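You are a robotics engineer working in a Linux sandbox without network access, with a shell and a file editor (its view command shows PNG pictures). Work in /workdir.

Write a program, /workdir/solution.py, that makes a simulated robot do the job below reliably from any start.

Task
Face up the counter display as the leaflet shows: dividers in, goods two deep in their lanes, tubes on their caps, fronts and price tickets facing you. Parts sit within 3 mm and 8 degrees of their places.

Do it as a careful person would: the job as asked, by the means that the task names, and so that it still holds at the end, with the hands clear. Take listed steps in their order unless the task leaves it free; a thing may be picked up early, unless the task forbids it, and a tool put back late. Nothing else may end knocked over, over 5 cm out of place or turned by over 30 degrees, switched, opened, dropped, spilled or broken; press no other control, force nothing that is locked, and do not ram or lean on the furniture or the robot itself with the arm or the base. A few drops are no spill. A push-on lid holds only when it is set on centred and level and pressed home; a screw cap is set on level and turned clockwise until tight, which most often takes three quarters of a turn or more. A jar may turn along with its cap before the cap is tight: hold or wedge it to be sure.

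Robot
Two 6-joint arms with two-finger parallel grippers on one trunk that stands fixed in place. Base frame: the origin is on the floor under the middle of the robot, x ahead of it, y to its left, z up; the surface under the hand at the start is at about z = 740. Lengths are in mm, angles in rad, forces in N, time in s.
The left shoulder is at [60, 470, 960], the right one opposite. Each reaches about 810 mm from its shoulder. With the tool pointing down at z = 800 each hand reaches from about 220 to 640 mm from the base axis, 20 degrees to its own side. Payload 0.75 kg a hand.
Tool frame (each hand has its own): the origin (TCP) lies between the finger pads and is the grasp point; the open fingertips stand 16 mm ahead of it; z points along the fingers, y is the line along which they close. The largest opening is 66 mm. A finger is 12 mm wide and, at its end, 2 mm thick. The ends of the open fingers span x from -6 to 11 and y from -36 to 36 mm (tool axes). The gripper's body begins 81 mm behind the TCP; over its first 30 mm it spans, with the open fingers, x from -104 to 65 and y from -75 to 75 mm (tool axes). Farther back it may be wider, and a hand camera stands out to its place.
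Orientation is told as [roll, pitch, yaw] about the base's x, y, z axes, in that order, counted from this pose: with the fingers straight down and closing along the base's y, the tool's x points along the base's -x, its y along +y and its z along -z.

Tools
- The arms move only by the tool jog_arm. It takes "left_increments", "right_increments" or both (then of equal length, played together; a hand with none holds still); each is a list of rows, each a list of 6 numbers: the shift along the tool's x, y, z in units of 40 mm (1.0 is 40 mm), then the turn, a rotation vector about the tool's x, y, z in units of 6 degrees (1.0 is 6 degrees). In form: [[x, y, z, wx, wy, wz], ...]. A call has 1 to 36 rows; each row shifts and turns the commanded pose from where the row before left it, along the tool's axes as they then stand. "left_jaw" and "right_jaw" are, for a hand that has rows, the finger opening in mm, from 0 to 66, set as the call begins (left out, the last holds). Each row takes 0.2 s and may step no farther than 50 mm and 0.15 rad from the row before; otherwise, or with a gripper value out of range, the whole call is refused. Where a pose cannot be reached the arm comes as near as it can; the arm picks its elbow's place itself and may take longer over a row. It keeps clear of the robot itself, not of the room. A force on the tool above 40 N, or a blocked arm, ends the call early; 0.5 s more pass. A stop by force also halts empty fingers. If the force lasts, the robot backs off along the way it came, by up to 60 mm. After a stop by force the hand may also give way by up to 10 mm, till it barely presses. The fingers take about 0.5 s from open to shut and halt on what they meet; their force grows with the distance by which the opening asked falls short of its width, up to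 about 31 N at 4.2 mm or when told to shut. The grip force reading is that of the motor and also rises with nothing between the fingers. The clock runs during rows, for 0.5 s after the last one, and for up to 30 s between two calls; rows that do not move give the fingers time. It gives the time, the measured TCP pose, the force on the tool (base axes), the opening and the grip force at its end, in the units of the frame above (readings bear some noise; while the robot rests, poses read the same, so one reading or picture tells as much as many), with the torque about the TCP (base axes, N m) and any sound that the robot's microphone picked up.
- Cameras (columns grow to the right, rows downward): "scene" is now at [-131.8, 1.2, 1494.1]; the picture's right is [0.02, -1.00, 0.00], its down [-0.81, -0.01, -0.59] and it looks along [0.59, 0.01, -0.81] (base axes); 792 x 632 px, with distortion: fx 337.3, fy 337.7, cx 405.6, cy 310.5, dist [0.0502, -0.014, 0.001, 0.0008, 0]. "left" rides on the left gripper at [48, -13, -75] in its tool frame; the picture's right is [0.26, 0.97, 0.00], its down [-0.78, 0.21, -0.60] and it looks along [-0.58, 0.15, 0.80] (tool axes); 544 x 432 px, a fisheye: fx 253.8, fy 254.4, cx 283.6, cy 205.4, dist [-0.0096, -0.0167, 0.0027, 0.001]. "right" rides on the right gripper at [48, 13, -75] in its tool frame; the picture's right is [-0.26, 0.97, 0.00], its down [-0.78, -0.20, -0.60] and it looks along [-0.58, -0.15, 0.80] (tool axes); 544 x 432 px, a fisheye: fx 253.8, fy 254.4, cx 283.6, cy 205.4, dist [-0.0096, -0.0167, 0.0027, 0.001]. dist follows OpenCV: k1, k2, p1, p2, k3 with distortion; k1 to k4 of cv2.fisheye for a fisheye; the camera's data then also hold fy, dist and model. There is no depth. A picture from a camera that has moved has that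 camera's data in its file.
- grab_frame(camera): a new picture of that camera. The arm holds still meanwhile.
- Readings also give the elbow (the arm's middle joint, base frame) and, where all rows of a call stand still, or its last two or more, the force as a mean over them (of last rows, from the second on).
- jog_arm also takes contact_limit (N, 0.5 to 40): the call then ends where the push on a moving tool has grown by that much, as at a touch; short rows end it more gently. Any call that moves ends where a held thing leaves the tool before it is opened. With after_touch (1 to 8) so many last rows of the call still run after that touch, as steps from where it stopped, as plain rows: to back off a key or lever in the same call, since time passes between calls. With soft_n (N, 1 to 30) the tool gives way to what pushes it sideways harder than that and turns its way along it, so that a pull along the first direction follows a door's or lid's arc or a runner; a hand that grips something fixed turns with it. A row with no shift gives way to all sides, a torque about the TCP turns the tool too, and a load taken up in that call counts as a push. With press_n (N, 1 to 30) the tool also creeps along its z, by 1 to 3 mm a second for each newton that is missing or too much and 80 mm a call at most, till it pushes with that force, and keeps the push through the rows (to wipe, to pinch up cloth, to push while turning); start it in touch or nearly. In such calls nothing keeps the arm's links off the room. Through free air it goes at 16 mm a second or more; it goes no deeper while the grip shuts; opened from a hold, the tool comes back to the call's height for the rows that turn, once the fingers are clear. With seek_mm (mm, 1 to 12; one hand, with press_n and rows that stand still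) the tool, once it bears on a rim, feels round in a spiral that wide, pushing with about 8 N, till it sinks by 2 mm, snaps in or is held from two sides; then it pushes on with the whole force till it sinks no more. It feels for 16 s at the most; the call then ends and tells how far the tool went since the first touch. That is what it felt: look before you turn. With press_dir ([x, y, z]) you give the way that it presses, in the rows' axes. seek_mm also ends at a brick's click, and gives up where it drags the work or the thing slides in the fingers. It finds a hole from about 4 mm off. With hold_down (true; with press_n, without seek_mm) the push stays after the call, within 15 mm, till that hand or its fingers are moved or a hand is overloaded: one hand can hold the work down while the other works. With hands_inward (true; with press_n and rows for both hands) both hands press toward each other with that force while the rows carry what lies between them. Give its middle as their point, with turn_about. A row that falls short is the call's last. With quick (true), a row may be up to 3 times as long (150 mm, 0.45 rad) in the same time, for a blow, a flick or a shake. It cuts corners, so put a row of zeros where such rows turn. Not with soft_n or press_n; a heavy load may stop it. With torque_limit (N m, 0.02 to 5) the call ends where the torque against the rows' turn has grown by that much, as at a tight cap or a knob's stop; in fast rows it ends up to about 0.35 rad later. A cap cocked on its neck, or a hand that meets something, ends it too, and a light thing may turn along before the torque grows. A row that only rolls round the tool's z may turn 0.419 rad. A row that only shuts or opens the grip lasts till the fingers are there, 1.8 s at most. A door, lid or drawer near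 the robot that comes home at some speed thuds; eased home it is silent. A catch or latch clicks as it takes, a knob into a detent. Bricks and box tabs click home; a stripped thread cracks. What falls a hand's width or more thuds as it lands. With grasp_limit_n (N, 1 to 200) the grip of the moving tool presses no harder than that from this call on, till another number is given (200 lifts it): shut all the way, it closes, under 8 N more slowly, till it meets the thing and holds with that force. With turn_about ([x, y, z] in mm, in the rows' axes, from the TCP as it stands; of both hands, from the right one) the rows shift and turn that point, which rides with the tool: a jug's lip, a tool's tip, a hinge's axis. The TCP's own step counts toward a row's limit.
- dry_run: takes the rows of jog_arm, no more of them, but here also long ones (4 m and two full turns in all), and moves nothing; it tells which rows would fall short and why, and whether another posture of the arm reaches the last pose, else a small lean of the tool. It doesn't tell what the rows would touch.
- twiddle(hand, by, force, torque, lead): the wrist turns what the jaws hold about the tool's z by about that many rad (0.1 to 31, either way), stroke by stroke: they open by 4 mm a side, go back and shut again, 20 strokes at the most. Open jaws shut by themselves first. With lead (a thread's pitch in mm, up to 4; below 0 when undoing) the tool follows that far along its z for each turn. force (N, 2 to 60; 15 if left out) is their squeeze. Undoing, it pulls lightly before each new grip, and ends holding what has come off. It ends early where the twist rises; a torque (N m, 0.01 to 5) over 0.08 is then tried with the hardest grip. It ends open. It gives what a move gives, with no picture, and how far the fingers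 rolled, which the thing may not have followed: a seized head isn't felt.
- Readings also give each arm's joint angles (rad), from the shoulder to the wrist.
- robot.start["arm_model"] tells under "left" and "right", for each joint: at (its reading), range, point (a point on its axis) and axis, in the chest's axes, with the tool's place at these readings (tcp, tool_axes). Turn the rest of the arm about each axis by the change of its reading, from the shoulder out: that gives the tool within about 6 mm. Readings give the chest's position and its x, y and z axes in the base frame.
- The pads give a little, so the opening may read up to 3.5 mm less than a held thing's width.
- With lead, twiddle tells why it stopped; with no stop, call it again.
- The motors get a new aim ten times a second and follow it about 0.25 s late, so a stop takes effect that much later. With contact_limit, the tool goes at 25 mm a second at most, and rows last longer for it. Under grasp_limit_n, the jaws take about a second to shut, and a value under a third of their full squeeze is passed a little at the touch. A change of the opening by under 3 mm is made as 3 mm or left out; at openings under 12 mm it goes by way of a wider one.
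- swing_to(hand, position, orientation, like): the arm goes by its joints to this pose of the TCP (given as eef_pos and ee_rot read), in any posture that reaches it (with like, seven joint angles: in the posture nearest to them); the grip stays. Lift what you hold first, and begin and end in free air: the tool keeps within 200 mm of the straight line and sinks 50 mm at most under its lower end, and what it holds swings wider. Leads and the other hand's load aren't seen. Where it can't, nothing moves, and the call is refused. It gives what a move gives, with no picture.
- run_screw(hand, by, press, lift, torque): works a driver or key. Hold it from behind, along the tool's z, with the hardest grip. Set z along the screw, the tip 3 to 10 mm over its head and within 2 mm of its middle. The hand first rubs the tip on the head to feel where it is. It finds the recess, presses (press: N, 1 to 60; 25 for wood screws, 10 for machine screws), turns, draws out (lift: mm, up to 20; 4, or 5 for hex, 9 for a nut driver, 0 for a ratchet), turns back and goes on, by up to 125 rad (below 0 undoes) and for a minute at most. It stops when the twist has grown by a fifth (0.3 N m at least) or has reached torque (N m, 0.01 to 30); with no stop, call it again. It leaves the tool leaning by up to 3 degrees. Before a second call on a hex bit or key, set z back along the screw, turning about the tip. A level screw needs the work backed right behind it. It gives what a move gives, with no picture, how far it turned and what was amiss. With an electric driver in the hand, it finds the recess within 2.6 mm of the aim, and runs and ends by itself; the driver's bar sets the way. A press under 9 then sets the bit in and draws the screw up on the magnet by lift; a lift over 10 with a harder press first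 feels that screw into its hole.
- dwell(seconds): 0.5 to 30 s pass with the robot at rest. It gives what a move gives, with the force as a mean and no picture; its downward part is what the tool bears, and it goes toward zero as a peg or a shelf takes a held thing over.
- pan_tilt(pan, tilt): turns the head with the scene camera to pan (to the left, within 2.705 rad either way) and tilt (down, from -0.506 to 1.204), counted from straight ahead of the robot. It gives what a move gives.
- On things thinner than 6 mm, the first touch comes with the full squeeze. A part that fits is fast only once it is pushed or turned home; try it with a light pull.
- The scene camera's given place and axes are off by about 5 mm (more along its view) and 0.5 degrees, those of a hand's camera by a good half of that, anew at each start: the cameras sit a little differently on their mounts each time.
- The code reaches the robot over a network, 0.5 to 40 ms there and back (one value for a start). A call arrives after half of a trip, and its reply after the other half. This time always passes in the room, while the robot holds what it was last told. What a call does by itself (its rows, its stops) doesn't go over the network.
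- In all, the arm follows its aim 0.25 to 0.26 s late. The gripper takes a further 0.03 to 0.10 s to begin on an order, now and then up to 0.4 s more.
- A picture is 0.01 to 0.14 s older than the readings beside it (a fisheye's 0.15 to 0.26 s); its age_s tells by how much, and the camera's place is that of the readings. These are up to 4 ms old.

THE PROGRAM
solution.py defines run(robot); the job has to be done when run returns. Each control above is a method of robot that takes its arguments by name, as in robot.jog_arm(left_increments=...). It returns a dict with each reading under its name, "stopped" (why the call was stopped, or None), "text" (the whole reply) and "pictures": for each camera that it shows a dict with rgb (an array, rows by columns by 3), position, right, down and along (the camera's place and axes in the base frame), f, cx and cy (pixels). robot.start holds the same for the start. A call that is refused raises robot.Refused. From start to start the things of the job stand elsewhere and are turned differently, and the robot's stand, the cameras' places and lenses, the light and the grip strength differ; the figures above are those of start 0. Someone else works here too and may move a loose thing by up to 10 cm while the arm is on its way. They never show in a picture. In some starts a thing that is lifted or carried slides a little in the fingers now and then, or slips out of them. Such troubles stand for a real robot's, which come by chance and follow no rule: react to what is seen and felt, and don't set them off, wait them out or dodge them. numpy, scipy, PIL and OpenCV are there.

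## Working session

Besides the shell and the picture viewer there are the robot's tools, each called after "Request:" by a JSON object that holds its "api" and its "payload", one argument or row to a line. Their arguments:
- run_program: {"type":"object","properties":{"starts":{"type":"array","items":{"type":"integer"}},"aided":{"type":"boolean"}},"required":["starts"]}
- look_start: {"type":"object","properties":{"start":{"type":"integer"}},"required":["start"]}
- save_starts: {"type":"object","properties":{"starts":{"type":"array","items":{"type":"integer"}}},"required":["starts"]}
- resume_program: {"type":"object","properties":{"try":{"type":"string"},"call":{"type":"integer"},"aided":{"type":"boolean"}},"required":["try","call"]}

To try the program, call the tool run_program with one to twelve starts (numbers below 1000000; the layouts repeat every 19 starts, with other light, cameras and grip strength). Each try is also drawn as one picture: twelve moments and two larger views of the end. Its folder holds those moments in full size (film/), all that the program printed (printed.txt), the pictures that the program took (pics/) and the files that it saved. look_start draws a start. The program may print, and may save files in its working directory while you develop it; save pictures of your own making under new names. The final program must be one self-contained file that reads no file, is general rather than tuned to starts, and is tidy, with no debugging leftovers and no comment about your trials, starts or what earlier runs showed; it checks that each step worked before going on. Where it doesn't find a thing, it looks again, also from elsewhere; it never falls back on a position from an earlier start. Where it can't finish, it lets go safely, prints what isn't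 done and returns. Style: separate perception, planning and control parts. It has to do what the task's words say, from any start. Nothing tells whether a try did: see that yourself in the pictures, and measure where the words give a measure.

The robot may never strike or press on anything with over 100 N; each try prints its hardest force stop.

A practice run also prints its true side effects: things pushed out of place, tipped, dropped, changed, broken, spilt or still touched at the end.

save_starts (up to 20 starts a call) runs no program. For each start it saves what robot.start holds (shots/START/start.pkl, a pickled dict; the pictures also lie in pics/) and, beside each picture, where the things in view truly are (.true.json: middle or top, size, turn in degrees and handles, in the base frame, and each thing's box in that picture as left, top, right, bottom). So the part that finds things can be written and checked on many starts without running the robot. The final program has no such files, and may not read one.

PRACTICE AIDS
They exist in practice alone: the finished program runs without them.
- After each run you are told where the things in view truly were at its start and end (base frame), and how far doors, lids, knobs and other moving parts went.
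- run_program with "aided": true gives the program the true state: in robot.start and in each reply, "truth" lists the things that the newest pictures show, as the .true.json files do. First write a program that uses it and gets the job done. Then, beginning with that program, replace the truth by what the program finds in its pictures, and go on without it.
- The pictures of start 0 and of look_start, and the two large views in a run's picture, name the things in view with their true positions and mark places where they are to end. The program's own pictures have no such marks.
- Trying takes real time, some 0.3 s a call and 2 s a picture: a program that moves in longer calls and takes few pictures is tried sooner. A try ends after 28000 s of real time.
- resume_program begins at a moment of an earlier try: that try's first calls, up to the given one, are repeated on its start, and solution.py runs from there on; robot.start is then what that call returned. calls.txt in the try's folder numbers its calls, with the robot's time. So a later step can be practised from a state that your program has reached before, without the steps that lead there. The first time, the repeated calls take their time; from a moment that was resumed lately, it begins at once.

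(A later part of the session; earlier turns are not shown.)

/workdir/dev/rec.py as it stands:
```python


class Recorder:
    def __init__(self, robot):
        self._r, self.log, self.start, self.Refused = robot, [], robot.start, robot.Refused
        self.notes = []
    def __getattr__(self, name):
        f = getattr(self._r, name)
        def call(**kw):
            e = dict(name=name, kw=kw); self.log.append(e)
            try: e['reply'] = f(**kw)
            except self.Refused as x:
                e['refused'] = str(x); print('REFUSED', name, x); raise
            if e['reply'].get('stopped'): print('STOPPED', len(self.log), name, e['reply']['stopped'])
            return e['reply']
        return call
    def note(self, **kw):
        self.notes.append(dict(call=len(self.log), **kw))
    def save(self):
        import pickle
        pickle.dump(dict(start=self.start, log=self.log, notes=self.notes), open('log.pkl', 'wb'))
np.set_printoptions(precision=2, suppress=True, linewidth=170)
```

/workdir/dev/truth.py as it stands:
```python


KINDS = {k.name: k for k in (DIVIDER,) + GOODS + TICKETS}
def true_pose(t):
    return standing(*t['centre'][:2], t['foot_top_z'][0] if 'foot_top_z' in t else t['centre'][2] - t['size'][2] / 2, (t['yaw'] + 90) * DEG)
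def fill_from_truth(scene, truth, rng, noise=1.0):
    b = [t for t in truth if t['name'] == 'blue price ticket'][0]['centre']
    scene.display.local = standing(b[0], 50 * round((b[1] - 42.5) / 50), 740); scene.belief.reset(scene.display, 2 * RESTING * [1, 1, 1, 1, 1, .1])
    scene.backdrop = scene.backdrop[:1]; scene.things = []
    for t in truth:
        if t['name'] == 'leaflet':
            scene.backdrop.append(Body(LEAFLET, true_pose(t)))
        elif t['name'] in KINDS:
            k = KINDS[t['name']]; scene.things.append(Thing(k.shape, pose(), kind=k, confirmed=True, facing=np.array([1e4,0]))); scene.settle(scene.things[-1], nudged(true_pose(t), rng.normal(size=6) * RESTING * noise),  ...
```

```bash
cd /workdir && cat src/d_belief.py src/d_finder.py
```

```text
# ======================================================================
# Perception: what is where
# ======================================================================

RESTING = np.array([1, 1, 0.02, 0.0003, 0.0003, 0.015])
SLOTTED = np.array([0.2, 0.5, 0.6, 0.015, 0.025, 0.004])
FREE = np.array([1, 1, 1, 0.015, 0.015, 0.015])
PINCHED = np.array([1, 0.25, 1, 0.004, 0.02, 0.004])
BARELY_SEEN, FAIRLY_SEEN, WELL_SEEN, PLAINLY_SEEN = 0.28, 0.38, 0.5, 0.7
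MOST_ASKEW = 6 * DEG
PICTURE_NOISE = np.array([0.12, 0.12, 0.12, 0.001, 0.001, 0.001])


def freedom(thing):
    """The ways in which a thing may have moved a little: on its foot, in a slot, or between the fingers."""
    if thing.carrier is None:
        return np.diag(SLOTTED if thing.kind in TICKETS else FREE if thing.place and thing.place.depth else RESTING)
    lever = np.cross(np.eye(3), thing.local[:3, 3]).T
    return np.block([[np.eye(3), lever], [np.zeros((3, 3)), np.eye(3)]]) * PINCHED


class Belief:
    """A Kalman filter over all that is uncertain. Each owner keeps its own mean and is nudged from here."""

    def __init__(self):
        self.rows, self.covariance = {}, np.zeros((0, 0))

    def reset(self, owner, spread):
        if owner not in self.rows:
            self.rows[owner] = len(self.covariance) + np.arange(len(spread))
            self.covariance = np.pad(self.covariance, (0, len(spread)))
        self.loosen(owner, spread, np.zeros(len(spread)))

    def loosen(self, owner, spread, keep=None):
        """Add doubt, given as standard deviations or as a matrix whose columns are ways to move."""
        rows = self.rows[owner]
        if keep is not None:
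            self.covariance[rows] *= keep[:, None]
            self.covariance[:, rows] *= keep
        modes = np.diag(spread) if spread.ndim == 1 else spread
        self.covariance[np.ix_(rows, rows)] += modes @ modes.T

    def project(self, slopes):
        """The map from the state to the owners' pose errors, and their covariance as one picture sees them."""
        projection = np.zeros((6 * len(slopes), len(self.covariance)))
        for index, (owner, slope) in enumerate(slopes.items()):
            projection[6 * index:6 * index + 6, self.rows[owner]] = slope
        return projection, projection @ self.covariance @ projection.T + np.diag(np.tile(PICTURE_NOISE ** 2, len(slopes)))

    def absorb(self, projection, before, fit):
        gain = np.linalg.solve(before, projection @ self.covariance).T
        self.covariance -= gain @ (before - fit.covariance) @ gain.T
        self.covariance = (self.covariance + self.covariance.T) / 2
        step = gain @ fit.x
        for owner, rows in self.rows.items():
            owner.nudge(step[rows])


class HandSense:
    """Where a hand and its camera truly are: the motors' readings plus errors learned from pictures.

    The errors are the joints' zeros, their bending under load, a shift and turn of the tool, a shift and
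    tilt of the shoulder, and a passing part that is forgotten as the arm moves.
    """
    DOUBT = np.r_[0.012, 0.012, 0.018, 0.04, 0.03, 0.05, 0.001, 0.005, 0.006, 0.006, [1.0] * 3, [0.004] * 3,
                  [2.5] * 3, [0.002] * 2, 0.0015, 0.0015, 0.002, 0.003, 0.003, 0.003]
    range, learns = 430.0, True

    def __init__(self, hand, belief):
        self.name, self.model, self.belief = hand, Kinematics(hand), belief
        self.errors, self.payload = np.zeros(len(self.DOUBT)), 0.0
        self.motors = self.last_seen = np.zeros(6)
        self.body = Body(hand_shape(WIDE_OPEN), pose())
        self.mount = pose()
        belief.reset(self, self.DOUBT)

    def effects(self, q):
        """How each error shows in the joint angles."""
        tool, slope, none = self.model.tool(q), self.model.jacobian(q), np.zeros((3, 3))
        tilts = np.vstack([np.cross(np.eye(3)[:2], tool[:3, 3] - self.model.shoulder).T, np.eye(3)[:, :2]])
        twists = np.c_[np.block([[tool[:3, :3], none], [none, tool[:3, :3]]]), np.eye(6)[:, :3], tilts]
        weighted = slope.T * [1, 1, 1, 4e4, 4e4, 4e4]
        return np.c_[np.eye(6), np.diag(self.model.torques(q, self.payload))[:, 1:5],
                     np.linalg.solve(weighted @ slope + 30 * np.eye(6), weighted @ twists), np.eye(6)]

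    def motors_for(self, q):
        """The readings at which the arm truly has a posture."""
        return q - self.effects(q) @ self.errors

    def update(self):
        self.q = self.motors
        for _ in range(2):
            self.q = self.motors + self.q - self.motors_for(self.q)
        self.body.local = self.model.tool(self.q)

    def nudge(self, step):
        self.errors += step
        self.update()

    def age(self):
        """Forget the passing errors as far as the arm has moved since its last picture."""
        keep = np.ones(len(self.DOUBT))
        keep[-6:] = 0.97 * np.exp(-np.linalg.norm(self.motors - self.last_seen) / 0.6)
        self.belief.loosen(self, self.DOUBT * np.sqrt(1.00002 - keep ** 2), keep)
        self.last_seen = self.motors
        self.nudge(self.errors * (keep - 1))

    def slope(self):
        return self.model.jacobian(self.q) @ self.effects(self.q)

    def bodies(self, q=None):
        """The arm and its fingers as they are, or as they would be in a posture."""
        if q is None:
            return [self.model.body(self.q), self.body]
        return [self.model.body(q), Body(self.body.shape, self.model.tool(q))]

    def find_mount(self, picture, reading):
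        """Place the camera on the hand by the open fingers in its picture."""
        view, fingers = View(picture), Body(hand_shape(WIDE_OPEN), pose())
        view.gain = np.full(3, 190 / np.percentile(view.rgb, 85))
        told = inverse(reading) @ view.pose

        def place(x):
            view.pose = nudged(told, x)
        align([(view, [fingers], [fingers])], place, np.diag(np.repeat([2.0, 0.003], 3) ** 2), 0, (2, 1.5, 1, 0.5, 0.2, 0))
        self.mount = view.pose


class HeadSense:
    """Where the scene camera truly is. Once it no longer learns, its pictures only tell whether things are still there."""
    name, mount, range, learns = "scene", pose(), np.inf, True

    def __init__(self, view, belief):
        self.body = Body(Shape([block((-1, 1), (-1, 1), (-9, -8), BLACK, False)]), view.pose)
        self.nudge = self.body.nudge
        belief.reset(self, np.repeat([5.0, 0.009], 3))

    def age(self):
        pass

    @staticmethod
    def slope():
        return np.eye(6)


class Scene:
    """The display, the things and the rest of the table as the pictures have shown them."""

    def __init__(self):
        self.belief = Belief()
        self.hands = [HandSense(hand, self.belief) for hand in SIDES]
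        self.display = Body(DISPLAY, standing(380, 0, TABLE_Z))
        self.table = Body(TABLE, pose(), self.display)
        self.backdrop = [Body(CARTONS, pose(), self.display)]
        self.things = [Thing(kind.shape, pose(), kind=kind, missing=True) for kind in STOCK]

    def bodies(self, but=()):
        """All that has to be kept clear of."""
        return [body for body in [self.display, self.table] + self.backdrop + self.things if body not in but]

    def present(self, but=()):
        """All that pictures should show."""
        return self.bodies([*but] + [thing for thing in self.things if thing.missing]) + [ROBOT_BASE]

    def where(self, place):
        return self.display.pose @ place.local

    def sits_well(self, thing, tolerance=3.0):
        """Whether a placed thing is within so many mm of its place and square to it. A groove or slot holds it in line."""
        off = inverse(self.where(thing.place)) @ thing.pose
        if max(abs(wrap(yaw_of(off), thing.kind.period)), tilt_of(off)) > MOST_ASKEW:
            return False
        return off[2, 3] < 2.5 if thing.place.depth else np.linalg.norm(off[:2, 3]) < tolerance

    def settle(self, body, at, spread):
        """Believe a body to be at a pose, within so many mm, whatever was believed before."""
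        body.local = at
        self.belief.reset(body, spread * (freedom(body) if isinstance(body, Thing) else RESTING * [1, 1, 1, 1, 1, 0.15]))

    def take(self, thing, sense, grasp, twist):
        """Believe a thing to be in a hand: shifted to the fingers' middle and, unless it is round, lying flat on them."""
        thing.hand_over(sense.body)
        local = thing.local @ standing(0, 0, 0, twist)
        pinch = transform(local, grasp.pose[:3, 3])
        swivel = np.zeros(3) if thing.kind.round else np.cross(local[:3, :3] @ grasp.pose[:3, 1], (0, 1, 0))
        thing.local = nudged(local, np.r_[0, -pinch[1], 0, swivel], pinch)
        thing.place, thing.votes, thing.looks, sense.payload = None, None, 0, thing.kind.mass
        self.belief.reset(thing, 1.5 * freedom(thing))

    def leave(self, thing, sense, at, place):
        """Believe a thing to have left a hand and to rest at a pose."""
        thing.carrier, thing.place, sense.payload = None, place, 0.0
        self.settle(thing, at, 2)

    def fit(self, sense, view, tracked, bodies, search):
        """Align a picture with the models; the scene itself stays as it is."""
        senses = [sense] + [hand for hand in self.hands if hand is not sense and any(b.carrier is hand.body for b in tracked)]
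        movers = [each.body for each in senses] + tracked
        origins = [body.local for body in movers]
        projection, covariance = self.belief.project({each: each.slope() for each in senses} | {body: np.eye(6) for body in tracked})

        def place(x):
            for body, origin, step in zip(movers, origins, x.reshape(-1, 6)):
                body.local = nudged(origin, step)
            view.pose = sense.body.pose @ sense.mount
        fit = align([(view, tracked, bodies)], place, covariance, search, (1, 0.6, 0.3, 0.15, 0, 0) if search else (2.2, 1, 0.4, 0, 0))
        place(0 * fit.x)
        return projection, covariance, fit

    def can_track(self, body, sense, view):
        """A held tube is too near its hand's camera; a divider edge-on and low over the deck cannot be told from a groove."""
        if body is self.display or body.kind is not DIVIDER:
            return body.carrier is not sense.body or not body.kind.round
        return (abs(transform(inverse(body.pose), view.pose[:3, 3])[1]) > 60 or body.pose[2, 3] < self.table.pose[2, 3] + 10
                or DISPLAY.hull.distance(transform(inverse(self.display.pose), body.pose[:3, 3])) > 30)

    def observe(self, sense, view, others=()):
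        """Learn from a picture. Gives for each body that should show clearly how well it does."""
        sense.age()
        view.pose = sense.body.pose @ sense.mount
        bodies = self.present() + [sense.body, *others]
        balance(view, bodies)
        near = [b for b in [self.display] + [thing for thing in self.things if sense.learns or thing.is_loose]
                if b in bodies and np.linalg.norm(b.centre - view.pose[:3, 3]) < sense.range + b.shape.radius]
        tracked = [b for b in near if self.can_track(b, sense, view) and len(expected_edges(view, b, bodies).points) >= 10]
        for body in tracked:
            if body is not self.display:
                self.belief.loosen(body, 0.15 * freedom(body))
        seen = {}
        while tracked:
            tries = [self.fit(sense, view, tracked, bodies, 0)]
            if overall(tries[0][2]) < 0.6:
                tries.append(self.fit(sense, view, tracked, bodies, 40))
            projection, covariance, fit = max(tries, key=lambda result: overall(result[2]))
            seen.update({b: fit.support[b] for b in tracked if fit.count[b] >= 20})
            if not sense.learns:
                break
            if min(fit.support.values()) >= FAIRLY_SEEN:
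                self.belief.absorb(projection, covariance, fit)
                break
            tracked = [b for b in tracked if fit.support[b] >= FAIRLY_SEEN]
        view.pose = sense.body.pose @ sense.mount
        return seen


def overall(fit):
    return sum(fit.support[b] * n for b, n in fit.count.items()) / max(sum(fit.count.values()), 1)


# ======================================================================
# Perception: finding things
# ======================================================================

CLEAR_LEAD, PRINT_LEAD = 3000.0, 400.0
CLOSE_RANGE = 480.0
BARE_TABLE = Body(Shape([block((200, 1000), (-1000, 1000), (700, TABLE_Z), TABLE_COLOUR)]), pose())


def spot_grid(xs, ys, step):
    return corners(np.arange(xs[0], xs[1] + 1, step), np.arange(ys[0], ys[1] + 1, step), (0,))


def facing_share(view, thing):
    """How squarely a camera looks at a thing's front or back: 1 from straight ahead, 0 from edge-on."""
    return abs(unit(transform(inverse(thing.pose), view.pose[:3, 3]) - thing.shape.centre)[0])


def print_lead(thing):
    """By how much their prints speak for the way round that goods are believed to be."""
    return thing.facing[0] - thing.facing[1:].max() if thing.kind in GOODS else np.inf


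def is_sure(thing):
    """Whether a thing has been seen from close by, and no other way of turning it fits the pictures nearly as well."""
    if thing.missing or not thing.confirmed or print_lead(thing) < PRINT_LEAD:
        return False
    if thing.votes is None:
        return True
    count = len(thing.votes)
    rivals = np.abs(wrap(np.arange(count) - np.argmax(thing.votes), count)) > 2
    return thing.votes.max() - thing.votes[rivals].max() > CLEAR_LEAD


class Finder:
    """Finds the display and the things in pictures, and notices when a thing is no longer where it was."""

    def __init__(self, scene):
        self.scene = scene

    def find_display(self, sense, view):
        """Look for the display, and the leaflet behind it, in a picture of the whole table."""
        scene = self.scene
        balance(view, [Body(TABLE, standing(380, 0, TABLE_Z))])
        spots = spot_grid((260, 520), (-460, 460), 20) + TABLE_Z * UP
        found = Search(view).against([BARE_TABLE]).locate(DISPLAY, spots, pose(turn_z(np.linspace(-0.3, 0.3, 7))), 20)
        scene.settle(scene.display, found.pose, 15)
        if found.quality < 2 or scene.observe(sense, view).get(scene.display, 0) < 0.6:
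            return False
        spots = transform(scene.display.pose, spot_grid((340, 560), (-260, 260), 20))
        found = Search(view).against(scene.present()).locate(LEAFLET, spots, pose(turn_z(np.linspace(-0.45, 0.45, 15))), 20)
        leaflet = Body(LEAFLET, found.pose)

        def place(x):
            leaflet.local = nudged(found.pose, x)
        align([(view, [leaflet], scene.present() + [leaflet])], place, np.diag((12 * RESTING * [1, 1, 1, 1, 1, 0.3]) ** 2))
        leaflet.hand_over(scene.display)
        scene.backdrop.append(leaflet)
        return True

    def look(self, sense, view, others=(), suspect=None, only=False, thorough=False):
        """Learn from a picture. Loose things that fit it badly are checked on; if thorough, all that are not sure.

        The suspect may have shifted more than usual; with only, no other thing is checked on.
        """
        scene, search = self.scene, Search(view)
        seen = scene.observe(sense, view, others)
        before = [(thing.local, thing.missing) for thing in scene.things]
        for thing in [suspect] if only else sorted(scene.things, key=lambda thing: thing.missing):
            around, support = scene.present(but=[thing]) + [sense.body, *others], seen.get(thing)
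            if thing is suspect and seen.get(thing, 1) < PLAINLY_SEEN:
                support = self.refit(view, thing, around, support)
            if thing.is_loose and (seen.get(thing, 1) < WELL_SEEN and support < WELL_SEEN or thorough and not is_sure(thing)):
                self.check(search.against(around), thing, support)
            elif thing is suspect and thing in seen and thing.place is thing.carrier is None and support < BARELY_SEEN:
                thing.missing, thing.looks = True, 0
            if thing.missing and (thorough or thing in seen):
                self.seek(search.against(around), thing)
        if any(thing.local is not local or thing.missing != missing for thing, (local, missing) in zip(scene.things, before)):
            seen = scene.observe(sense, view, others)
        for thing in scene.things:
            if view.fisheye and seen.get(thing, 0) >= FAIRLY_SEEN and np.linalg.norm(thing.centre - view.pose[:3, 3]) < CLOSE_RANGE:
                thing.confirmed |= seen[thing] >= WELL_SEEN
                if thing.carrier is None and print_lead(thing) < 6 * PRINT_LEAD:
                    self.face(view, thing, scene.present() + [sense.body, *others])
        return seen

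    def refit(self, view, thing, around, support):
        """Fit a thing anew, up to a centimetre off; it is believed there if that clearly betters its support, which is given.

        A ticket seen edge-on would fit in many ways.
        """
        if thing.kind in TICKETS and facing_share(view, thing) < 0.5:
            return support
        origin, modes, bodies, fits = thing.local, freedom(thing), around + [thing], []
        slides = 12 * modes * ([1, 0, 1, 0, 1, 0] if thing.carrier else 1)
        for step in [np.zeros(6), *likely_steps(view, expected_edges(view, thing, bodies), slides)]:
            def place(x):
                thing.local = nudged(nudged(origin, step), x)
            fit = align([(view, [thing], bodies)], place, 4 * modes @ modes.T)
            fits.append((fit.support[thing] * min(fit.count[thing] / 25, 1) - 0.12 * step.any(), thing.local))
        best, found = max(fits, key=lambda fit: fit[0])
        thing.local = origin
        if best < max(support + 0.06, FAIRLY_SEEN):
            return support
        self.scene.settle(thing, found, 2)
        return best

    @staticmethod
    def face(view, thing, bodies):
        """Weigh by its prints which way round a thing is, and believe it to be the likeliest way."""
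        if facing_share(view, thing) < 0.3:
            return
        ways = thing.local @ thing.kind.twins[:len(thing.facing)]
        for index, way in enumerate(ways):
            thing.local = way
            thing.facing[index] += print_evidence(view, thing, bodies)
        best = np.argmax(thing.facing) if print_lead(thing) < -PRINT_LEAD / 2 else 0
        thing.local, thing.facing = ways[best], thing.facing[np.arange(len(ways)) ^ best]

    def adopt(self, thing, at, votes, spread=5.0):
        """Believe a thing to be where a search has found it, which a closer look has yet to confirm."""
        thing.missing, thing.confirmed, thing.place, thing.looks = False, False, None, 0
        self.scene.settle(thing, at, spread)
        thing.votes, thing.facing = votes, np.zeros(len(thing.stance))

    def check(self, search, thing, support):
        """Weigh how a loose thing is turned and whether it was moved. support: how well its edges fit, if any show."""
        gain, shown, whole = search.score(thing.shape, thing.pose, 2500)
        if shown < 0.45 * whole or search.view.fisheye and np.linalg.norm(thing.centre - search.view.pose[:3, 3]) > 1.3 * CLOSE_RANGE:
            return
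        span, looks = 24 if support is None or support < WELL_SEEN else 4, thing.looks
        found = search.locate(thing.shape, thing.spot + spot_grid((-span, span), (-span, span), 8), thing.stance, 8)
        moved = np.linalg.norm(transform(found.pose, thing.shape.centre) - thing.centre) > 10 or thing.turn_from(found.pose) > 0.4
        if span > 4 and (moved or not thing.confirmed) and found.gains.max() > max(gain + CLEAR_LEAD, 0.5 * shown):
            self.adopt(thing, found.pose, found.gains.max(0))
        elif gain < 0.5 * shown and (not thing.confirmed if support is None else support < BARELY_SEEN):
            thing.missing, looks = True, 0
        elif thing.votes is not None:
            thing.votes = thing.votes + found.gains.max(0)
            yaw = np.argmax(thing.votes)
            best = found.poses[np.argmax(found.gains[:, yaw]), yaw]
            if thing.turn_from(best) > 0.4:
                self.adopt(thing, best, thing.votes)
        thing.looks = looks

    def seek(self, search, thing):
        """Look for a missing thing: a ticket in the rack, anything else all over the table. What is lost may have fallen over."""
        scene, shape, finds = self.scene, thing.shape, []
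        if thing.kind in TICKETS:
            yaws = np.repeat([0, np.pi], len(RACK_Y))
            poses = scene.display.pose @ standing(0, np.tile(RACK_Y, 2), RACK_Z, yaws)
            gains, shown, whole = search.score(shape, poses, 2500)
            best = np.argmax(gains - CLEAR_LEAD * (yaws > 0))
            if gains[best] > 1.5 * shown[best] and shown[best] > 0.35 * whole[best]:
                self.adopt(thing, poses[best], None, 1)
            return
        spots = spot_grid((TABLE_X[0] + 12, 420), (TABLE_Y[0] + 12, TABLE_Y[1] - 12), 10)
        spots = transform(scene.display.pose, spots[DISPLAY.hull.distance(spots + 10 * UP) > 3])
        for ways in thing.kind.stances[:None if thing.was_seen else 1]:
            middle = transform(ways[0, 0], shape.centre)
            at, shown = search.lookup(spots[:, None] + np.c_[[0.3, 1.0, 1.4, 1.7]] * middle)
            likely = spots[(search.surprise[at] * shown).max(1) > 3]
            found = search.locate(shape, likely, ways, 10) if len(likely) else None
            if found is not None and found.quality > 1.5 and found.share > 0.35:
                finds.append(found)
        if finds:
            found = max(finds, key=lambda find: find.gains.max())
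            self.adopt(thing, found.pose, found.gains.max(0))
```

```bash
cd /workdir && cat dev/an18.py && cat dev/spy.py && cat dev/bx.sh && python dev/an18.py 020 | head -90
```

```text
import re,sys,glob
for f in sorted(glob.glob('/workdir/runs/%s_start*/spy.txt'%sys.argv[1])):
    print('==',f.split('/')[-2]); hist={}
    for h in open(f).read().split('HOP ')[1:]:
        L=h.split('\n'); m=re.search(r'-> ((?:back|front) of lane \d).*\) ([lr]) h *(\d+) tilt *(\d+) az *(\d+)',L[0])
        for l in L:
            p=re.search(r'PLACED believed (\S+) (\S+) \S+ (\S+)/',l)
            if m and p: hist.setdefault(m.group(1),[]).append('%s h%s t%s a%s n%d (%s %s %s)'%(*m.groups()[1:],h.count('touch:'),*p.groups()))
            p=re.search(r'((?:back|front) of lane \d) believed (\S+) (\S+) \S+ (\S+)/',l)
            if p: hist.setdefault(p.group(1),[]).append('[%s %s %s]'%p.groups()[1:])
    for k in sorted(hist): print(' ',k[0]+k[-1],' '.join(hist[k]))


import time, traceback, builtins
SPY = open('spy.txt', 'w')
MOST_CALLS = 1700
class Budget(BaseException): pass
def print(*a, loud=False):
    builtins.print(*a, file=SPY, flush=True)
    if loud or not str(a[0]).startswith(('  ', 'HOP')): builtins.print(*[str(x)[:700 if 'CRASH' in a else 150] for x in a])
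def fm(v, k=1): return ' '.join('%.1f' % (x * k) for x in v)
def last(robot): return next((e['reply'] for e in robot.log[::-1] if 't' in e.get('reply', {})), robot.start)
def short(b): return ''.join(w[0] for w in b.kind.name.split()) if isinstance(b, Thing) else 'D'
def describe(sc, hop):
    g = hop.grasp.pose; z = g[:3, 2]; goal = inverse(sc.display.pose) @ hop.target.pose
    return '%-18s %s -> %-16s (%4.0f %4.0f %4.0f) %s h%3.0f tilt %2.0f az %3.0f lift %.0f tw %.0f lean %.0f cost %.1f' % (hop.thing.kind.name, np.round(hop.thing.pose[:2, 3]), hop.place.name if hop.place else 'spot', *goal[:2, 3], yaw_of(goal) / DEG, hop.source.arm.hand[0], g[2, 3], np.arccos(-z[2]) / DEG, np.arctan2(-g[0, 1], g[1, 1]) / DEG % 180, hop.source.lift, hop.source.twist / DEG, tilt_of(goal) / DEG, hop.cost)
def truth_of(robot, scene, thing):
    """true foot (display frame), yaw, tilt"""
    if 'truth' not in robot.start: return None
    b = [t for t in robot.start['truth'] if t['name'] == 'blue price ticket'][0]['centre']; origin = np.array([b[0], 50 * round((b[1] - 42.5) / 50), 740])
    truth = next((e['reply']['truth'] for e in robot.log[::-1] if e['name'] == 'grab_frame' and 'truth' in e.get('reply', {})), [])
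    mine = transform(inverse(scene.display.pose), thing.centre); tr = [t for t in truth if t['name'] == thing.kind.name]
    if not tr: return None
    t = min(tr, key=lambda t: np.linalg.norm(t['centre'] - origin - mine)); yaw = (t['yaw'] + 90) * DEG
    return t['centre'] - origin + 1.4 * thing.kind.round * np.array([np.cos(yaw), np.sin(yaw), 0]), yaw, t['tilt']
def truth_error(robot, scene, thing):
    t = truth_of(robot, scene, thing)
    if t is None: return ''
    local = inverse(scene.display.pose) @ thing.pose
    return 'err %s yaw %.1f tilt %s/%.1f' % (fm(transform(local, thing.shape.centre) - t[0]), wrap(yaw_of(local) - t[1], thing.kind.period) / DEG, t[2], tilt_of(thing.pose) / DEG)
def placed_text(robot, scene, thing):
    off = inverse(scene.where(thing.place)) @ thing.pose; t = truth_of(robot, scene, thing)
    text = 'believed %s %.0f/%.0f' % (fm(off[:3, 3]), wrap(yaw_of(off), thing.kind.period) / DEG, tilt_of(off) / DEG)
    if t: text += ' true %s %.0f/%s' % (fm(t[0] - transform(thing.place.local, thing.shape.centre)), wrap(t[1], thing.kind.period) / DEG, t[2])
    return text
def spy(robot, job):
    rig, scene = job.rig, job.scene; look = rig.finder.look; state = dict(focus=None, troubles=0, hops=0)
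    def watched(sense, view, *a, **k):
        if len(robot.log) > MOST_CALLS: raise Budget
        t0 = time.time(); before = sense.body.pose; was = [(t.missing, t.centre, t.pose) for t in scene.things]; seen = look(sense, view, *a, **k); d = difference(sense.body.pose, before); f = state['focus']
        robot.note(kind='pic', hand=sense.name, camera=view.pose, gain=view.gain, tool=sense.body.pose, gap=rig.arms[sense.name].gap if sense.name in SIDES else 0, arms={a.hand: (a.q, a.gap) for a in rig.arms.values()}, display=scene.display.pose, things=[(t.kind.name, t.pose, t.missing) for t in scene.things], seen={scene.things.index(b) if b in scene.things else -1: v for b, v in seen.items()})
        extra = ''
        if f is not None and sense.name != 'scene':
            extra = truth_error(robot, scene, f) + ' at %s' % fm((inverse(scene.display.pose) @ f.pose)[:3, 3])
            if f.carrier is not None:
                g = state['grasp']; e = difference(f.local, inverse(g.pose)); extra += ' in hand %s|%s' % (fm(transform(f.local, g.pose[:3, 3])), fm(e[3:], 1 / DEG))
        for t, (m, c, p) in zip(scene.things, was):
            if not m and np.linalg.norm(difference(p, t.pose)[3:]) > .5: extra += ' [%s TURN %.0f]' % (short(t), np.linalg.norm(difference(p, t.pose)[3:]) / DEG)
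            if t.missing != m and (len(robot.log) > 30 or t.missing): extra += ' [%s %s]' % (short(t), 'LOST' if t.missing else 'found')
            elif not m and np.linalg.norm(t.centre - c) > 5: extra += ' [%s JUMP %.0f]' % (short(t), np.linalg.norm(t.centre - c))
        print('  #%d %s d %.1f/%.1f [%s] %s %.1fs' % (len(robot.log), sense.name[0], np.linalg.norm(d[:3]), np.linalg.norm(d[3:]) / DEG, ' '.join('%s%s%.0f' % ('*' if b is f else '', short(b), 100 * v) for b, v in seen.items() if b is f or v < .5 or b is scene.display), extra, time.time() - t0))
        return seen
    rig.finder.look = watched
    run, pick, touch, check = Carry.run, Carry.pick, Carry.touch_down, Job.check
    def my_run(c):
        state.update(focus=c.thing, grasp=c.hop.grasp, hops=state['hops'] + 1)
        print('HOP #%d t=%.0f' % (len(robot.log), last(robot)['t']), describe(scene, c.hop)); robot.note(kind='hop', text=describe(scene, c.hop))
        try: run(c)
        except Trouble as e:
            print('  TROUBLE #%d' % len(robot.log), e); state['troubles'] += 1
            if state['troubles'] > 10: raise Budget
            raise
        finally: state['focus'] = None
        if c.thing.place: print('  PLACED', placed_text(robot, scene, c.thing))
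        elif c.hop.place: print('  DIVERTED')
    def my_pick(c):
        pick(c); print('  holds: gap %.1f (width %.1f) grip %.1f' % (c.arm.gap, c.hop.grasp.width, last(robot)[c.arm.hand + '_grasp_force']))
    def my_touch(c):
        n, p = len(robot.log), c.pressure(); touch(c); print('  touch: pressure %.1f -> %.1f in %d, height %.1f off %s' % (p, c.pressure(), len(robot.log) - n, c.height(), fm(c.thing.pose[:2, 3] - c.goal.pose[:2, 3])))
    post = rig.post_watcher
    def my_post(arm, thing, visit):
        t0 = time.time(); w = post(arm, thing, visit)
        if w is None: print('  NO WATCHER')
        else:
            e = (w.body.pose @ w.mount)[:3, 3] - transform(visit.pose, thing.shape.centre)
            print('  watcher far %.0f az %.0f elev %.0f across %.2f' % (np.linalg.norm(e), np.arctan2(-e[1], -e[0]) / DEG, np.arcsin(unit(e)[2]) / DEG, abs(unit(e) @ visit.arm.tool(visit.postures[GRIP])[:3, 1])))
        return w
    rig.post_watcher = my_post
    def my_check(j, step):
        ok = check(j, step); print('  CHECK step', step, ok)
        for t in sorted([t for t in scene.things if t.place and (t.place.step == step or step == 4)], key=lambda t: PLACES.index(t.place)): print('   ', t.place.name, placed_text(robot, scene, t))
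        return ok
    Carry.run, Carry.pick, Carry.touch_down, Job.check = my_run, my_pick, my_touch, my_check
    return state
_run, _init = run, Job.__init__
def run(robot):
    robot = Recorder(robot); t0 = time.time(); states = []
    def init(job, r): _init(job, r); states.append(spy(robot, job))
    Job.__init__ = init
    try: _run(robot)
    except Budget: print('BUDGET')
    except Exception: print('CRASH', traceback.format_exc()[-700:])
    finally:
        print('END calls %d hops %d t %.0f real %.0f cpu %.0f' % (len(robot.log), states[0]['hops'], last(robot)['t'], time.time() - t0, time.process_time())); robot.save()
#!/bin/bash
cd /workdir; cat src/*.py dev/rec.py "${@/#/dev/}" > solution.py
== 020_start1
  b1 l h92 t68 a90 n2 (0.3 -0.3 -0) [0.6 -0.4 0] [0.4 -0.4 0]
  b2 r h92 t62 a30 n2 (1.4 0.3 0) [1.5 0.4 1] [1.2 0.4 2]
  b3 r h92 t56 a75 n1 (1.0 1.5 -2) r h92 t56 a75 n1 (0.9 0.2 -1) [0.7 0.4 -0] [-0.0 0.9 -0]
  b4 r h116 t62 a90 n1 (-1.0 0.8 0) [-1.1 0.9 0] [-2.1 1.1 -0]
  f1 l h184 t62 a90 n1 (1.9 -0.6 0) l h184 t50 a90 n2 (0.4 -1.7 -0) [0.5 -1.7 -0] [-0.0 -2.1 -0]
  f2 l h194 t62 a90 n3 (3.7 -1.2 1) l h194 t62 a90 n3 (2.8 -1.5 -0) l h194 t62 a90 n3 (2.0 -1.0 1) l h194 t62 a90 n3 (2.3 -0.5 -0) [2.6 -0.3 0] [2.3 -0.3 1]
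  f3 l h92 t62 a150 n3 (2.4 -0.4 1) l h92 t56 a150 n3 (0.6 0.3 0) [1.4 0.1 -1] [0.4 0.3 -1]
  f4 r h116 t62 a0 n1 (0.0 0.5 0) [0.1 0.4 0] [-0.1 0.6 1]
== 020_start3
  b1 l h92 t56 a30 n1 (-0.4 -1.1 -0) [-0.2 -1.3 -2] [-0.7 -1.1 -2]
  b2 l h80 t62 a0 n1 (-1.4 -0.7 0) l h80 t62 a0 n1 (-0.7 -1.3 0) [-0.7 -1.3 0] [-1.0 -0.4 2]
  b3 l h92 t68 a150 n3 (0.4 -0.1 1) [0.4 0.1 1] [0.4 0.4 -0]
  b4 r h116 t50 a0 n3 (-1.3 1.0 -0) r h116 t62 a0 n1 (0.4 0.9 0) [0.2 0.9 1] [-0.3 0.6 1]
  f1 l h191 t12 a90 n1 (-0.0 -0.6 -0) [0.1 -0.7 -0] [-0.4 -1.3 -1]
  f2 l h194 t50 a90 n3 (2.7 -2.9 0) l h201 t25 a90 n2 (0.9 -0.6 -1) [1.1 -0.2 -0] [0.7 -0.9 -1]
  f3 l h92 t56 a150 n3 (3.4 -1.7 2) l h92 t62 a150 n1 (2.6 -0.4 1) l h92 t62 a150 n1 (2.4 -1.6 1) l h92 t62 a150 n2 (2.0 -0.2 1) [2.2 0.0 0] [1.8 -0.1 0]
  f4 l h116 t50 a0 n1 (0.0 0.7 -0) [-0.3 1.1 -0] [-0.1 0.9 0]
== 020_start4
  b1 l h184 t50 a90 n2 (0.0 0.2 -0) [-0.1 -0.2 -1] [-0.1 0.0 -1]
  b2 l h80 t62 a0 n1 (0.1 -0.1 0) [0.2 -0.1 0] [-0.2 0.0 -1]
  b3 l h92 t68 a165 n1 (0.0 1.1 1) [-0.0 1.3 1] [0.1 1.1 -0]
  b4 r h116 t50 a0 n1 (0.5 -0.6 0) [0.3 -0.4 -0] [-0.0 -0.9 0]
  f1 l h184 t62 a90 n3 (-1.1 -1.6 0) l h191 t25 a90 n2 (-0.6 0.8 0) [-0.5 0.8 -0] [-1.2 0.4 -1]
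  f2 l h194 t62 a90 n2 (1.0 0.0 -1) [1.0 0.0 -1] [0.7 -0.2 -2]
  f3 l h92 t62 a150 n1 (1.1 0.2 1) [1.4 -0.1 0] [1.1 0.3 1]
  f4 l h116 t50 a0 n1 (-0.8 -1.3 -0) [-1.2 -0.9 -0] [-0.9 -1.4 -0]
== 020_start5
  b1 r h92 t62 a0 n1 (-2.1 0.3 -1) r h92 t62 a0 n1 (-1.6 -0.4 -0) [-1.9 -0.3 0] [-2.0 0.3 0]
  b2 r h80 t62 a0 n1 (-0.2 1.6 -1) [-0.3 1.6 -1] [-1.0 1.8 1]
  b3 r h92 t62 a150 n1 (1.2 0.9 0) [1.0 0.9 0] [1.0 0.9 -1]
  b4 r h116 t12 a0 n2 (-1.0 -0.0 0) [-1.3 0.2 0] [-1.7 0.2 0]
  f1 l h184 t86 a90 n1 (0.7 -0.3 -1) [0.7 -0.3 -1] [0.3 -0.4 -2]
  f2 r h92 t62 a0 n1 (-0.5 -1.7 -3) r h92 t62 a0 n1 (-2.2 -0.2 1) r h92 t62 a0 n2 (0.1 0.1 -0) [1.3 0.4 0] [0.3 0.1 0]
  f3 r h171 t25 a90 n2 (1.1 -0.6 -0) [1.2 -0.3 -1] [0.8 -0.5 2]
  f4 r h116 t62 a0 n1 (0.3 1.4 0) [0.3 1.6 1] [0.3 1.6 0]
== 020_start6
  b1 l h92 t62 a105 n1 (0.2 -0.8 -0) [0.9 -0.6 -0] [0.4 -0.8 -1]
  b2 r h92 t56 a0 n1 (-0.3 1.0 2) [-0.3 1.2 2] [-0.8 1.8 4]
  b3 r h92 t56 a75 n1 (0.9 -0.9 -3) [0.8 -0.8 -2] [0.7 -0.6 -2]
  b4 r h116 t62 a90 n2 (0.7 -0.6 -0) [0.5 -0.5 0] [-0.1 -0.4 -0]
  f1 r h92 t56 a15 n1 (2.3 -0.7 -3) l h92 t62 a0 n1 (-1.0 -0.1 -2) [-0.7 0.1 -4] [-0.6 0.1 -4]
  f2 r h80 t62 a0 n1 (1.2 -0.6 -0) [1.2 -0.5 0] [1.4 -0.3 0]
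  f3 r h92 t56 a150 n1 (1.4 -0.2 -0) [1.4 -0.4 -0] [1.5 -0.2 1]
  f4 r h116 t50 a0 n1 (0.7 1.5 0) r h116 t25 a0 n1 (-0.2 -0.6 -0) [-0.6 -0.7 0] [-0.5 -0.7 0]
```

```bash
cd /workdir && cat dev/lib.py dev/hop.py dev/rec.py; ls runs
```

```text
import glob, pickle, json, time, os
for _f in sorted(glob.glob('/workdir/src/*.py')): exec(compile(open(_f).read(), _f, 'exec'))
np.set_printoptions(precision=2, suppress=True, linewidth=170)
def load(run):
    return pickle.load(open(glob.glob(f'/workdir/runs/{run:03d}_*')[0]+'/log.pkl','rb')) if isinstance(run,int) else pickle.load(open(run+'/log.pkl','rb'))
def tile(ims,name,n=3):
    ims=list(ims)
    while len(ims)%n: ims.append(np.zeros_like(ims[0]))
    cv2.imwrite('/workdir/v/'+name,np.vstack([np.hstack(ims[i:i+n]) for i in range(0,len(ims),n)]))
def overlay(view,sets,scale=2):
    im=cv2.resize(np.clip(view.rgb[:,:,::-1]*view.gain[::-1],0,255).astype(np.uint8),None,fx=scale,fy=scale,interpolation=cv2.INTER_CUBIC)
    for e in sets:
        px=view.pixels(transform(e.body.pose,e.points))
        for i,p in enumerate(px):
            c=(0,255,255)
            if e.found is not None:
                r=abs((p-e.found[i])@e.normals[i]); c=(0,220,0) if r<1.2*e.noise[i] and e.weight[i]>.3 else (0,0,255) if e.weight[i]>.3 else (255,0,255)
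            cv2.circle(im,tuple(np.rint(((p+.5)*scale-.5)*8).astype(int)),8,c,-1,cv2.LINE_AA,3)
    return im
def show(view,tracked,bodies,scale=2,reach=2):
    sets=[expected_edges(view,b,bodies) for b in tracked]
    for e in sets: match_edges(view,e,reach*e.noise)
    return overlay(view,sets,scale)
def read_pose(r,h): return pose(Rotation.from_euler('xyz',r[h+'_ee_rot']).as_matrix()@TOOL_DOWN,r[h+'_eef_pos'])
def upright(view,at,fov=60,size=(260,400),im=None):
    eye=view.pose[:3,3]; z=unit(np.array(at)-eye); x=unit(np.cross(z,UP)); y=np.cross(z,x); f=size[1]/2/np.tan(fov*DEG/2)
    u,v=np.meshgrid(np.arange(size[0])-size[0]/2,np.arange(size[1])-size[1]/2)
    px=view.pixels(eye+u[...,None]*x+v[...,None]*y+f*z)
    return np.clip(view.sample(px)[:,:,::-1],0,255).astype(np.uint8).copy()
fm=lambda v,k=1:' '.join('%6.1f'%(x*k) for x in v)
exec(open('/workdir/dev/truth.py').read())
def replay(L,call):
    n=[n for n in L['notes'] if n['kind']=='pic' and n['call']==call][0]
    v=View(L['log'][call-1]['reply']['pictures'][n['hand']]); v.pose=n['camera']; v.gain=n['gain']
    B=[Body(DISPLAY,n['display'])]+[Body(KINDS[k].shape,p) for k,p,m in n['things'] if not m]
    al=B+[Body(TABLE,n['display'])]+([Body(hand_shape(round(n['gap'])),n['tool'])] if n['hand']!='scene' else [])
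    for h,(q,g) in n.get('arms',{}).items():
        if h!=n['hand']: al=[Kinematics(h).body(q),Body(hand_shape(round(g)),Kinematics(h).tool(q))]+al
    return v,B,al
def pics(run,calls,n=3,scale=1,name='a.png',dots=True):
    L=load(run); ims=[]
    for c in calls:
        v,B,al=replay(L,c); im=show(v,B if dots else [],al,scale); im=cv2.resize(im,(int(544*scale),int(432*scale))); cv2.putText(im,str(c),(4,22),0,.7,(0,255,255),2); ims.append(im)
    tile(ims,name,n)
def calls(run,a,b):
    L=load(run)
    for i in range(a,b+1):
        e=L['log'][i-1]; r=e.get('reply',{}); h=e['kw'].get('hand') or e['kw'].get('camera') or [k for k in e['kw'] if 'incr' in k][0].split('_')[0]
        if e['name']=='grab_frame': print(i,'pic'); continue
        if not r: print(i,e); continue
        print(i,e['name'][:5],h[0],len(e['kw'].get(h+'_increments',[])),e['kw'].get(h+'_jaw',''),'pos',fm(r[h+'_eef_pos']),'rot',fm(r[h+'_ee_rot'],57.3),'F',fm(r[h+'_force']),'gap',r[h+'_finger_gap'],r[h+'_grasp_force'],r['stopped'] or '',r.get('sound',''))
def truth_at(L,call):
    tr=[]
    for e in L['log'][:call][::-1]:
        if 'reply' in e and e['name']=='grab_frame': return e['reply']['truth']
def single(L,call,name,near,spread=3,fix=None):
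    v,B,al=replay(L,call); D=B[0]; b=min([b for b in B if b.shape is KINDS[name].shape],key=lambda b:np.linalg.norm((inverse(D.pose)@b.pose)[:2,3]-near[:2]))
    c0=v.pose; b0=D.pose@standing(*near); hand=al[-1]; m=inverse(c0)@hand.pose
    if fix: fix(B)
    def place(x): v.pose=nudged(c0,x[:6]); hand.local=v.pose@m; b.local=nudged(b0,x[6:])
    f=align([(v,[D,b],al)],place,np.diag(np.r_[1.5,1.5,1.5,.005,.005,.005,RESTING*spread]**2),0,(2,1,.4,0,0))
    return f,v,b,D,al
def plot(series,size=(320,260),title=''):
    im=np.full((size[1],size[0],3),255,np.uint8); P=np.vstack([np.c_[x,y] for x,y in series]); lo,hi=P.min(0),P.max(0); sp=np.maximum(hi-lo,1e-6); lo=lo-.08*sp; sp=sp*1.16
    to=lambda p:np.rint(np.c_[(p[:,0]-lo[0])/sp[0]*size[0],size[1]-(p[:,1]-lo[1])/sp[1]*size[1]]).astype(np.int32)
    for k in (0,1):
        st=10**np.floor(np.log10(sp[k]/3)); st*=[1,2,5][int(np.searchsorted([2,5],sp[k]/3/st))]
        for v in np.arange(np.ceil(lo[k]/st),(lo[k]+sp[k])/st)*st:
            p=np.array([lo,lo+sp]); p[:,k]=v; a,b=to(p); cv2.line(im,tuple(a),tuple(b),(220,220,220)); cv2.putText(im,'%g'%round(v,4),(int(a[0])+1,int(a[1])-2),0,.35,(90,90,90))
    for (x,y),c in zip(series,[(200,0,0),(0,0,220),(0,150,0),(0,140,220),(160,0,160),(0,0,0)]*5):
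        p=to(np.c_[x,y]); cv2.polylines(im,[p],False,c,1,cv2.LINE_AA)
        for q in p: cv2.circle(im,tuple(q),2,c,-1)
    cv2.putText(im,title,(60,14),0,.5,(0,0,0)); cv2.rectangle(im,(0,0),size,(0,0,0)); return im
def frames(s):
    L=load(glob.glob('/workdir/runs/01[45]_start%d'%s)[0]); return L,[(e['kw']['camera'],e['reply']) for e in L['log'] if e['name']=='grab_frame']
def events(run,thr=3):
    """truth changes of things that are far from both hands"""
    L=load('/workdir/runs/'+run); prev={}; tcp={h:np.array(L['start'][h+'_eef_pos']) for h in SIDES}; gap={h:66 for h in SIDES}; jaw=dict(gap); last=[]
    known=[dict(t) for t in L['start']['truth']]
    for i,e in enumerate(L['log'],1):
        r=e.get('reply',{})
        for h in SIDES:
            if h+'_eef_pos' in r: tcp[h]=np.array(r[h+'_eef_pos'])
            jaw[h]=e['kw'].get(h+'_jaw',jaw[h])
        if r.get('sound'): print(i,'SOUND',r['sound'])
        todo=[]; free=list(known)
        for t in r.get('truth',[]):
            m=[k for k in free if k['name']==t['name'] and np.linalg.norm(np.subtract(k['centre'],t['centre']))<thr and abs(k['tilt']-t['tilt'])<4 and abs(wrap(k['yaw']-t['yaw'],360))<5]
            if m: free=[k for k in free if k is not m[0]]
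            else: todo.append(t)
        for t in todo:
            m=[k for k in free if k['name']==t['name']]
            if not m: known.append(dict(t)); continue
            k=min(m,key=lambda k:np.linalg.norm(np.subtract(k['centre'],t['centre']))-1e3*k.get('held',0))
            held=any(jaw[h]==0 and np.linalg.norm(tcp[h]-t['centre'])<115 for h in SIDES)
            if not held and not k.get('held'): print(i,e['name'][:4],t['name'],k['centre'],k['yaw'],k['tilt'],'->',t['centre'],t['yaw'],t['tilt'],'| tcp',*[np.round(tcp[h]) for h in SIDES])
            k.update(t); k['held']=held
    return L
import re,sys
t=open('/workdir/runs/%s/spy.txt'%sys.argv[1]).read().split('HOP ')[1:]
H=[h for h in t if re.search(sys.argv[2],h.split('\n')[0])]
for h in [H[int(i)] for i in sys.argv[3:]] or H:
    for l in h.split('CHECK')[0].split('\n'):
        l=re.sub(r' [0-9.]+s$','',l); l=re.sub(r'\[(D\d+)?[^*\]]*(\*[a-z0-9]+)[^]]*\]',r'\1\2',l); l=re.sub(r' d [0-9.]+/[0-9.]+','',l)
        if l.strip() and not re.match(r'\s+#\d+ s',l): print(l[:150])


class Recorder:
    def __init__(self, robot):
        self._r, self.log, self.start, self.Refused = robot, [], robot.start, robot.Refused
        self.notes = []
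    def __getattr__(self, name):
        f = getattr(self._r, name)
        def call(**kw):
            e = dict(name=name, kw=kw); self.log.append(e)
            try: e['reply'] = f(**kw)
            except self.Refused as x:
                e['refused'] = str(x); print('REFUSED', name, x); raise
            if e['reply'].get('stopped'): print('STOPPED', len(self.log), name, e['reply']['stopped'])
            return e['reply']
        return call
    def note(self, **kw):
        self.notes.append(dict(call=len(self.log), **kw))
    def save(self):
        import pickle
        pickle.dump(dict(start=self.start, log=self.log, notes=self.notes), open('log.pkl', 'wb'))
np.set_printoptions(precision=2, suppress=True, linewidth=170)
002_start11
003_start7
004_start18
005_start0
006_start2
007_start2
008_start2
009_start2
010_start2
011_start2
012_start2
013_start2
014_start0
014_start1
014_start2
014_start3
014_start4
014_start5
014_start6
014_start7
014_start8
014_start9
015_start0
015_start2
015_start3
016_start0
017_start0
017_start2
017_start3
017_start4
017_start5
018_start0
018_start2
018_start3
018_start4
018_start5
019_start0
019_start2
019_start3
019_start4
019_start5
020_start1
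020_start3
020_start4
020_start5
020_start6
```

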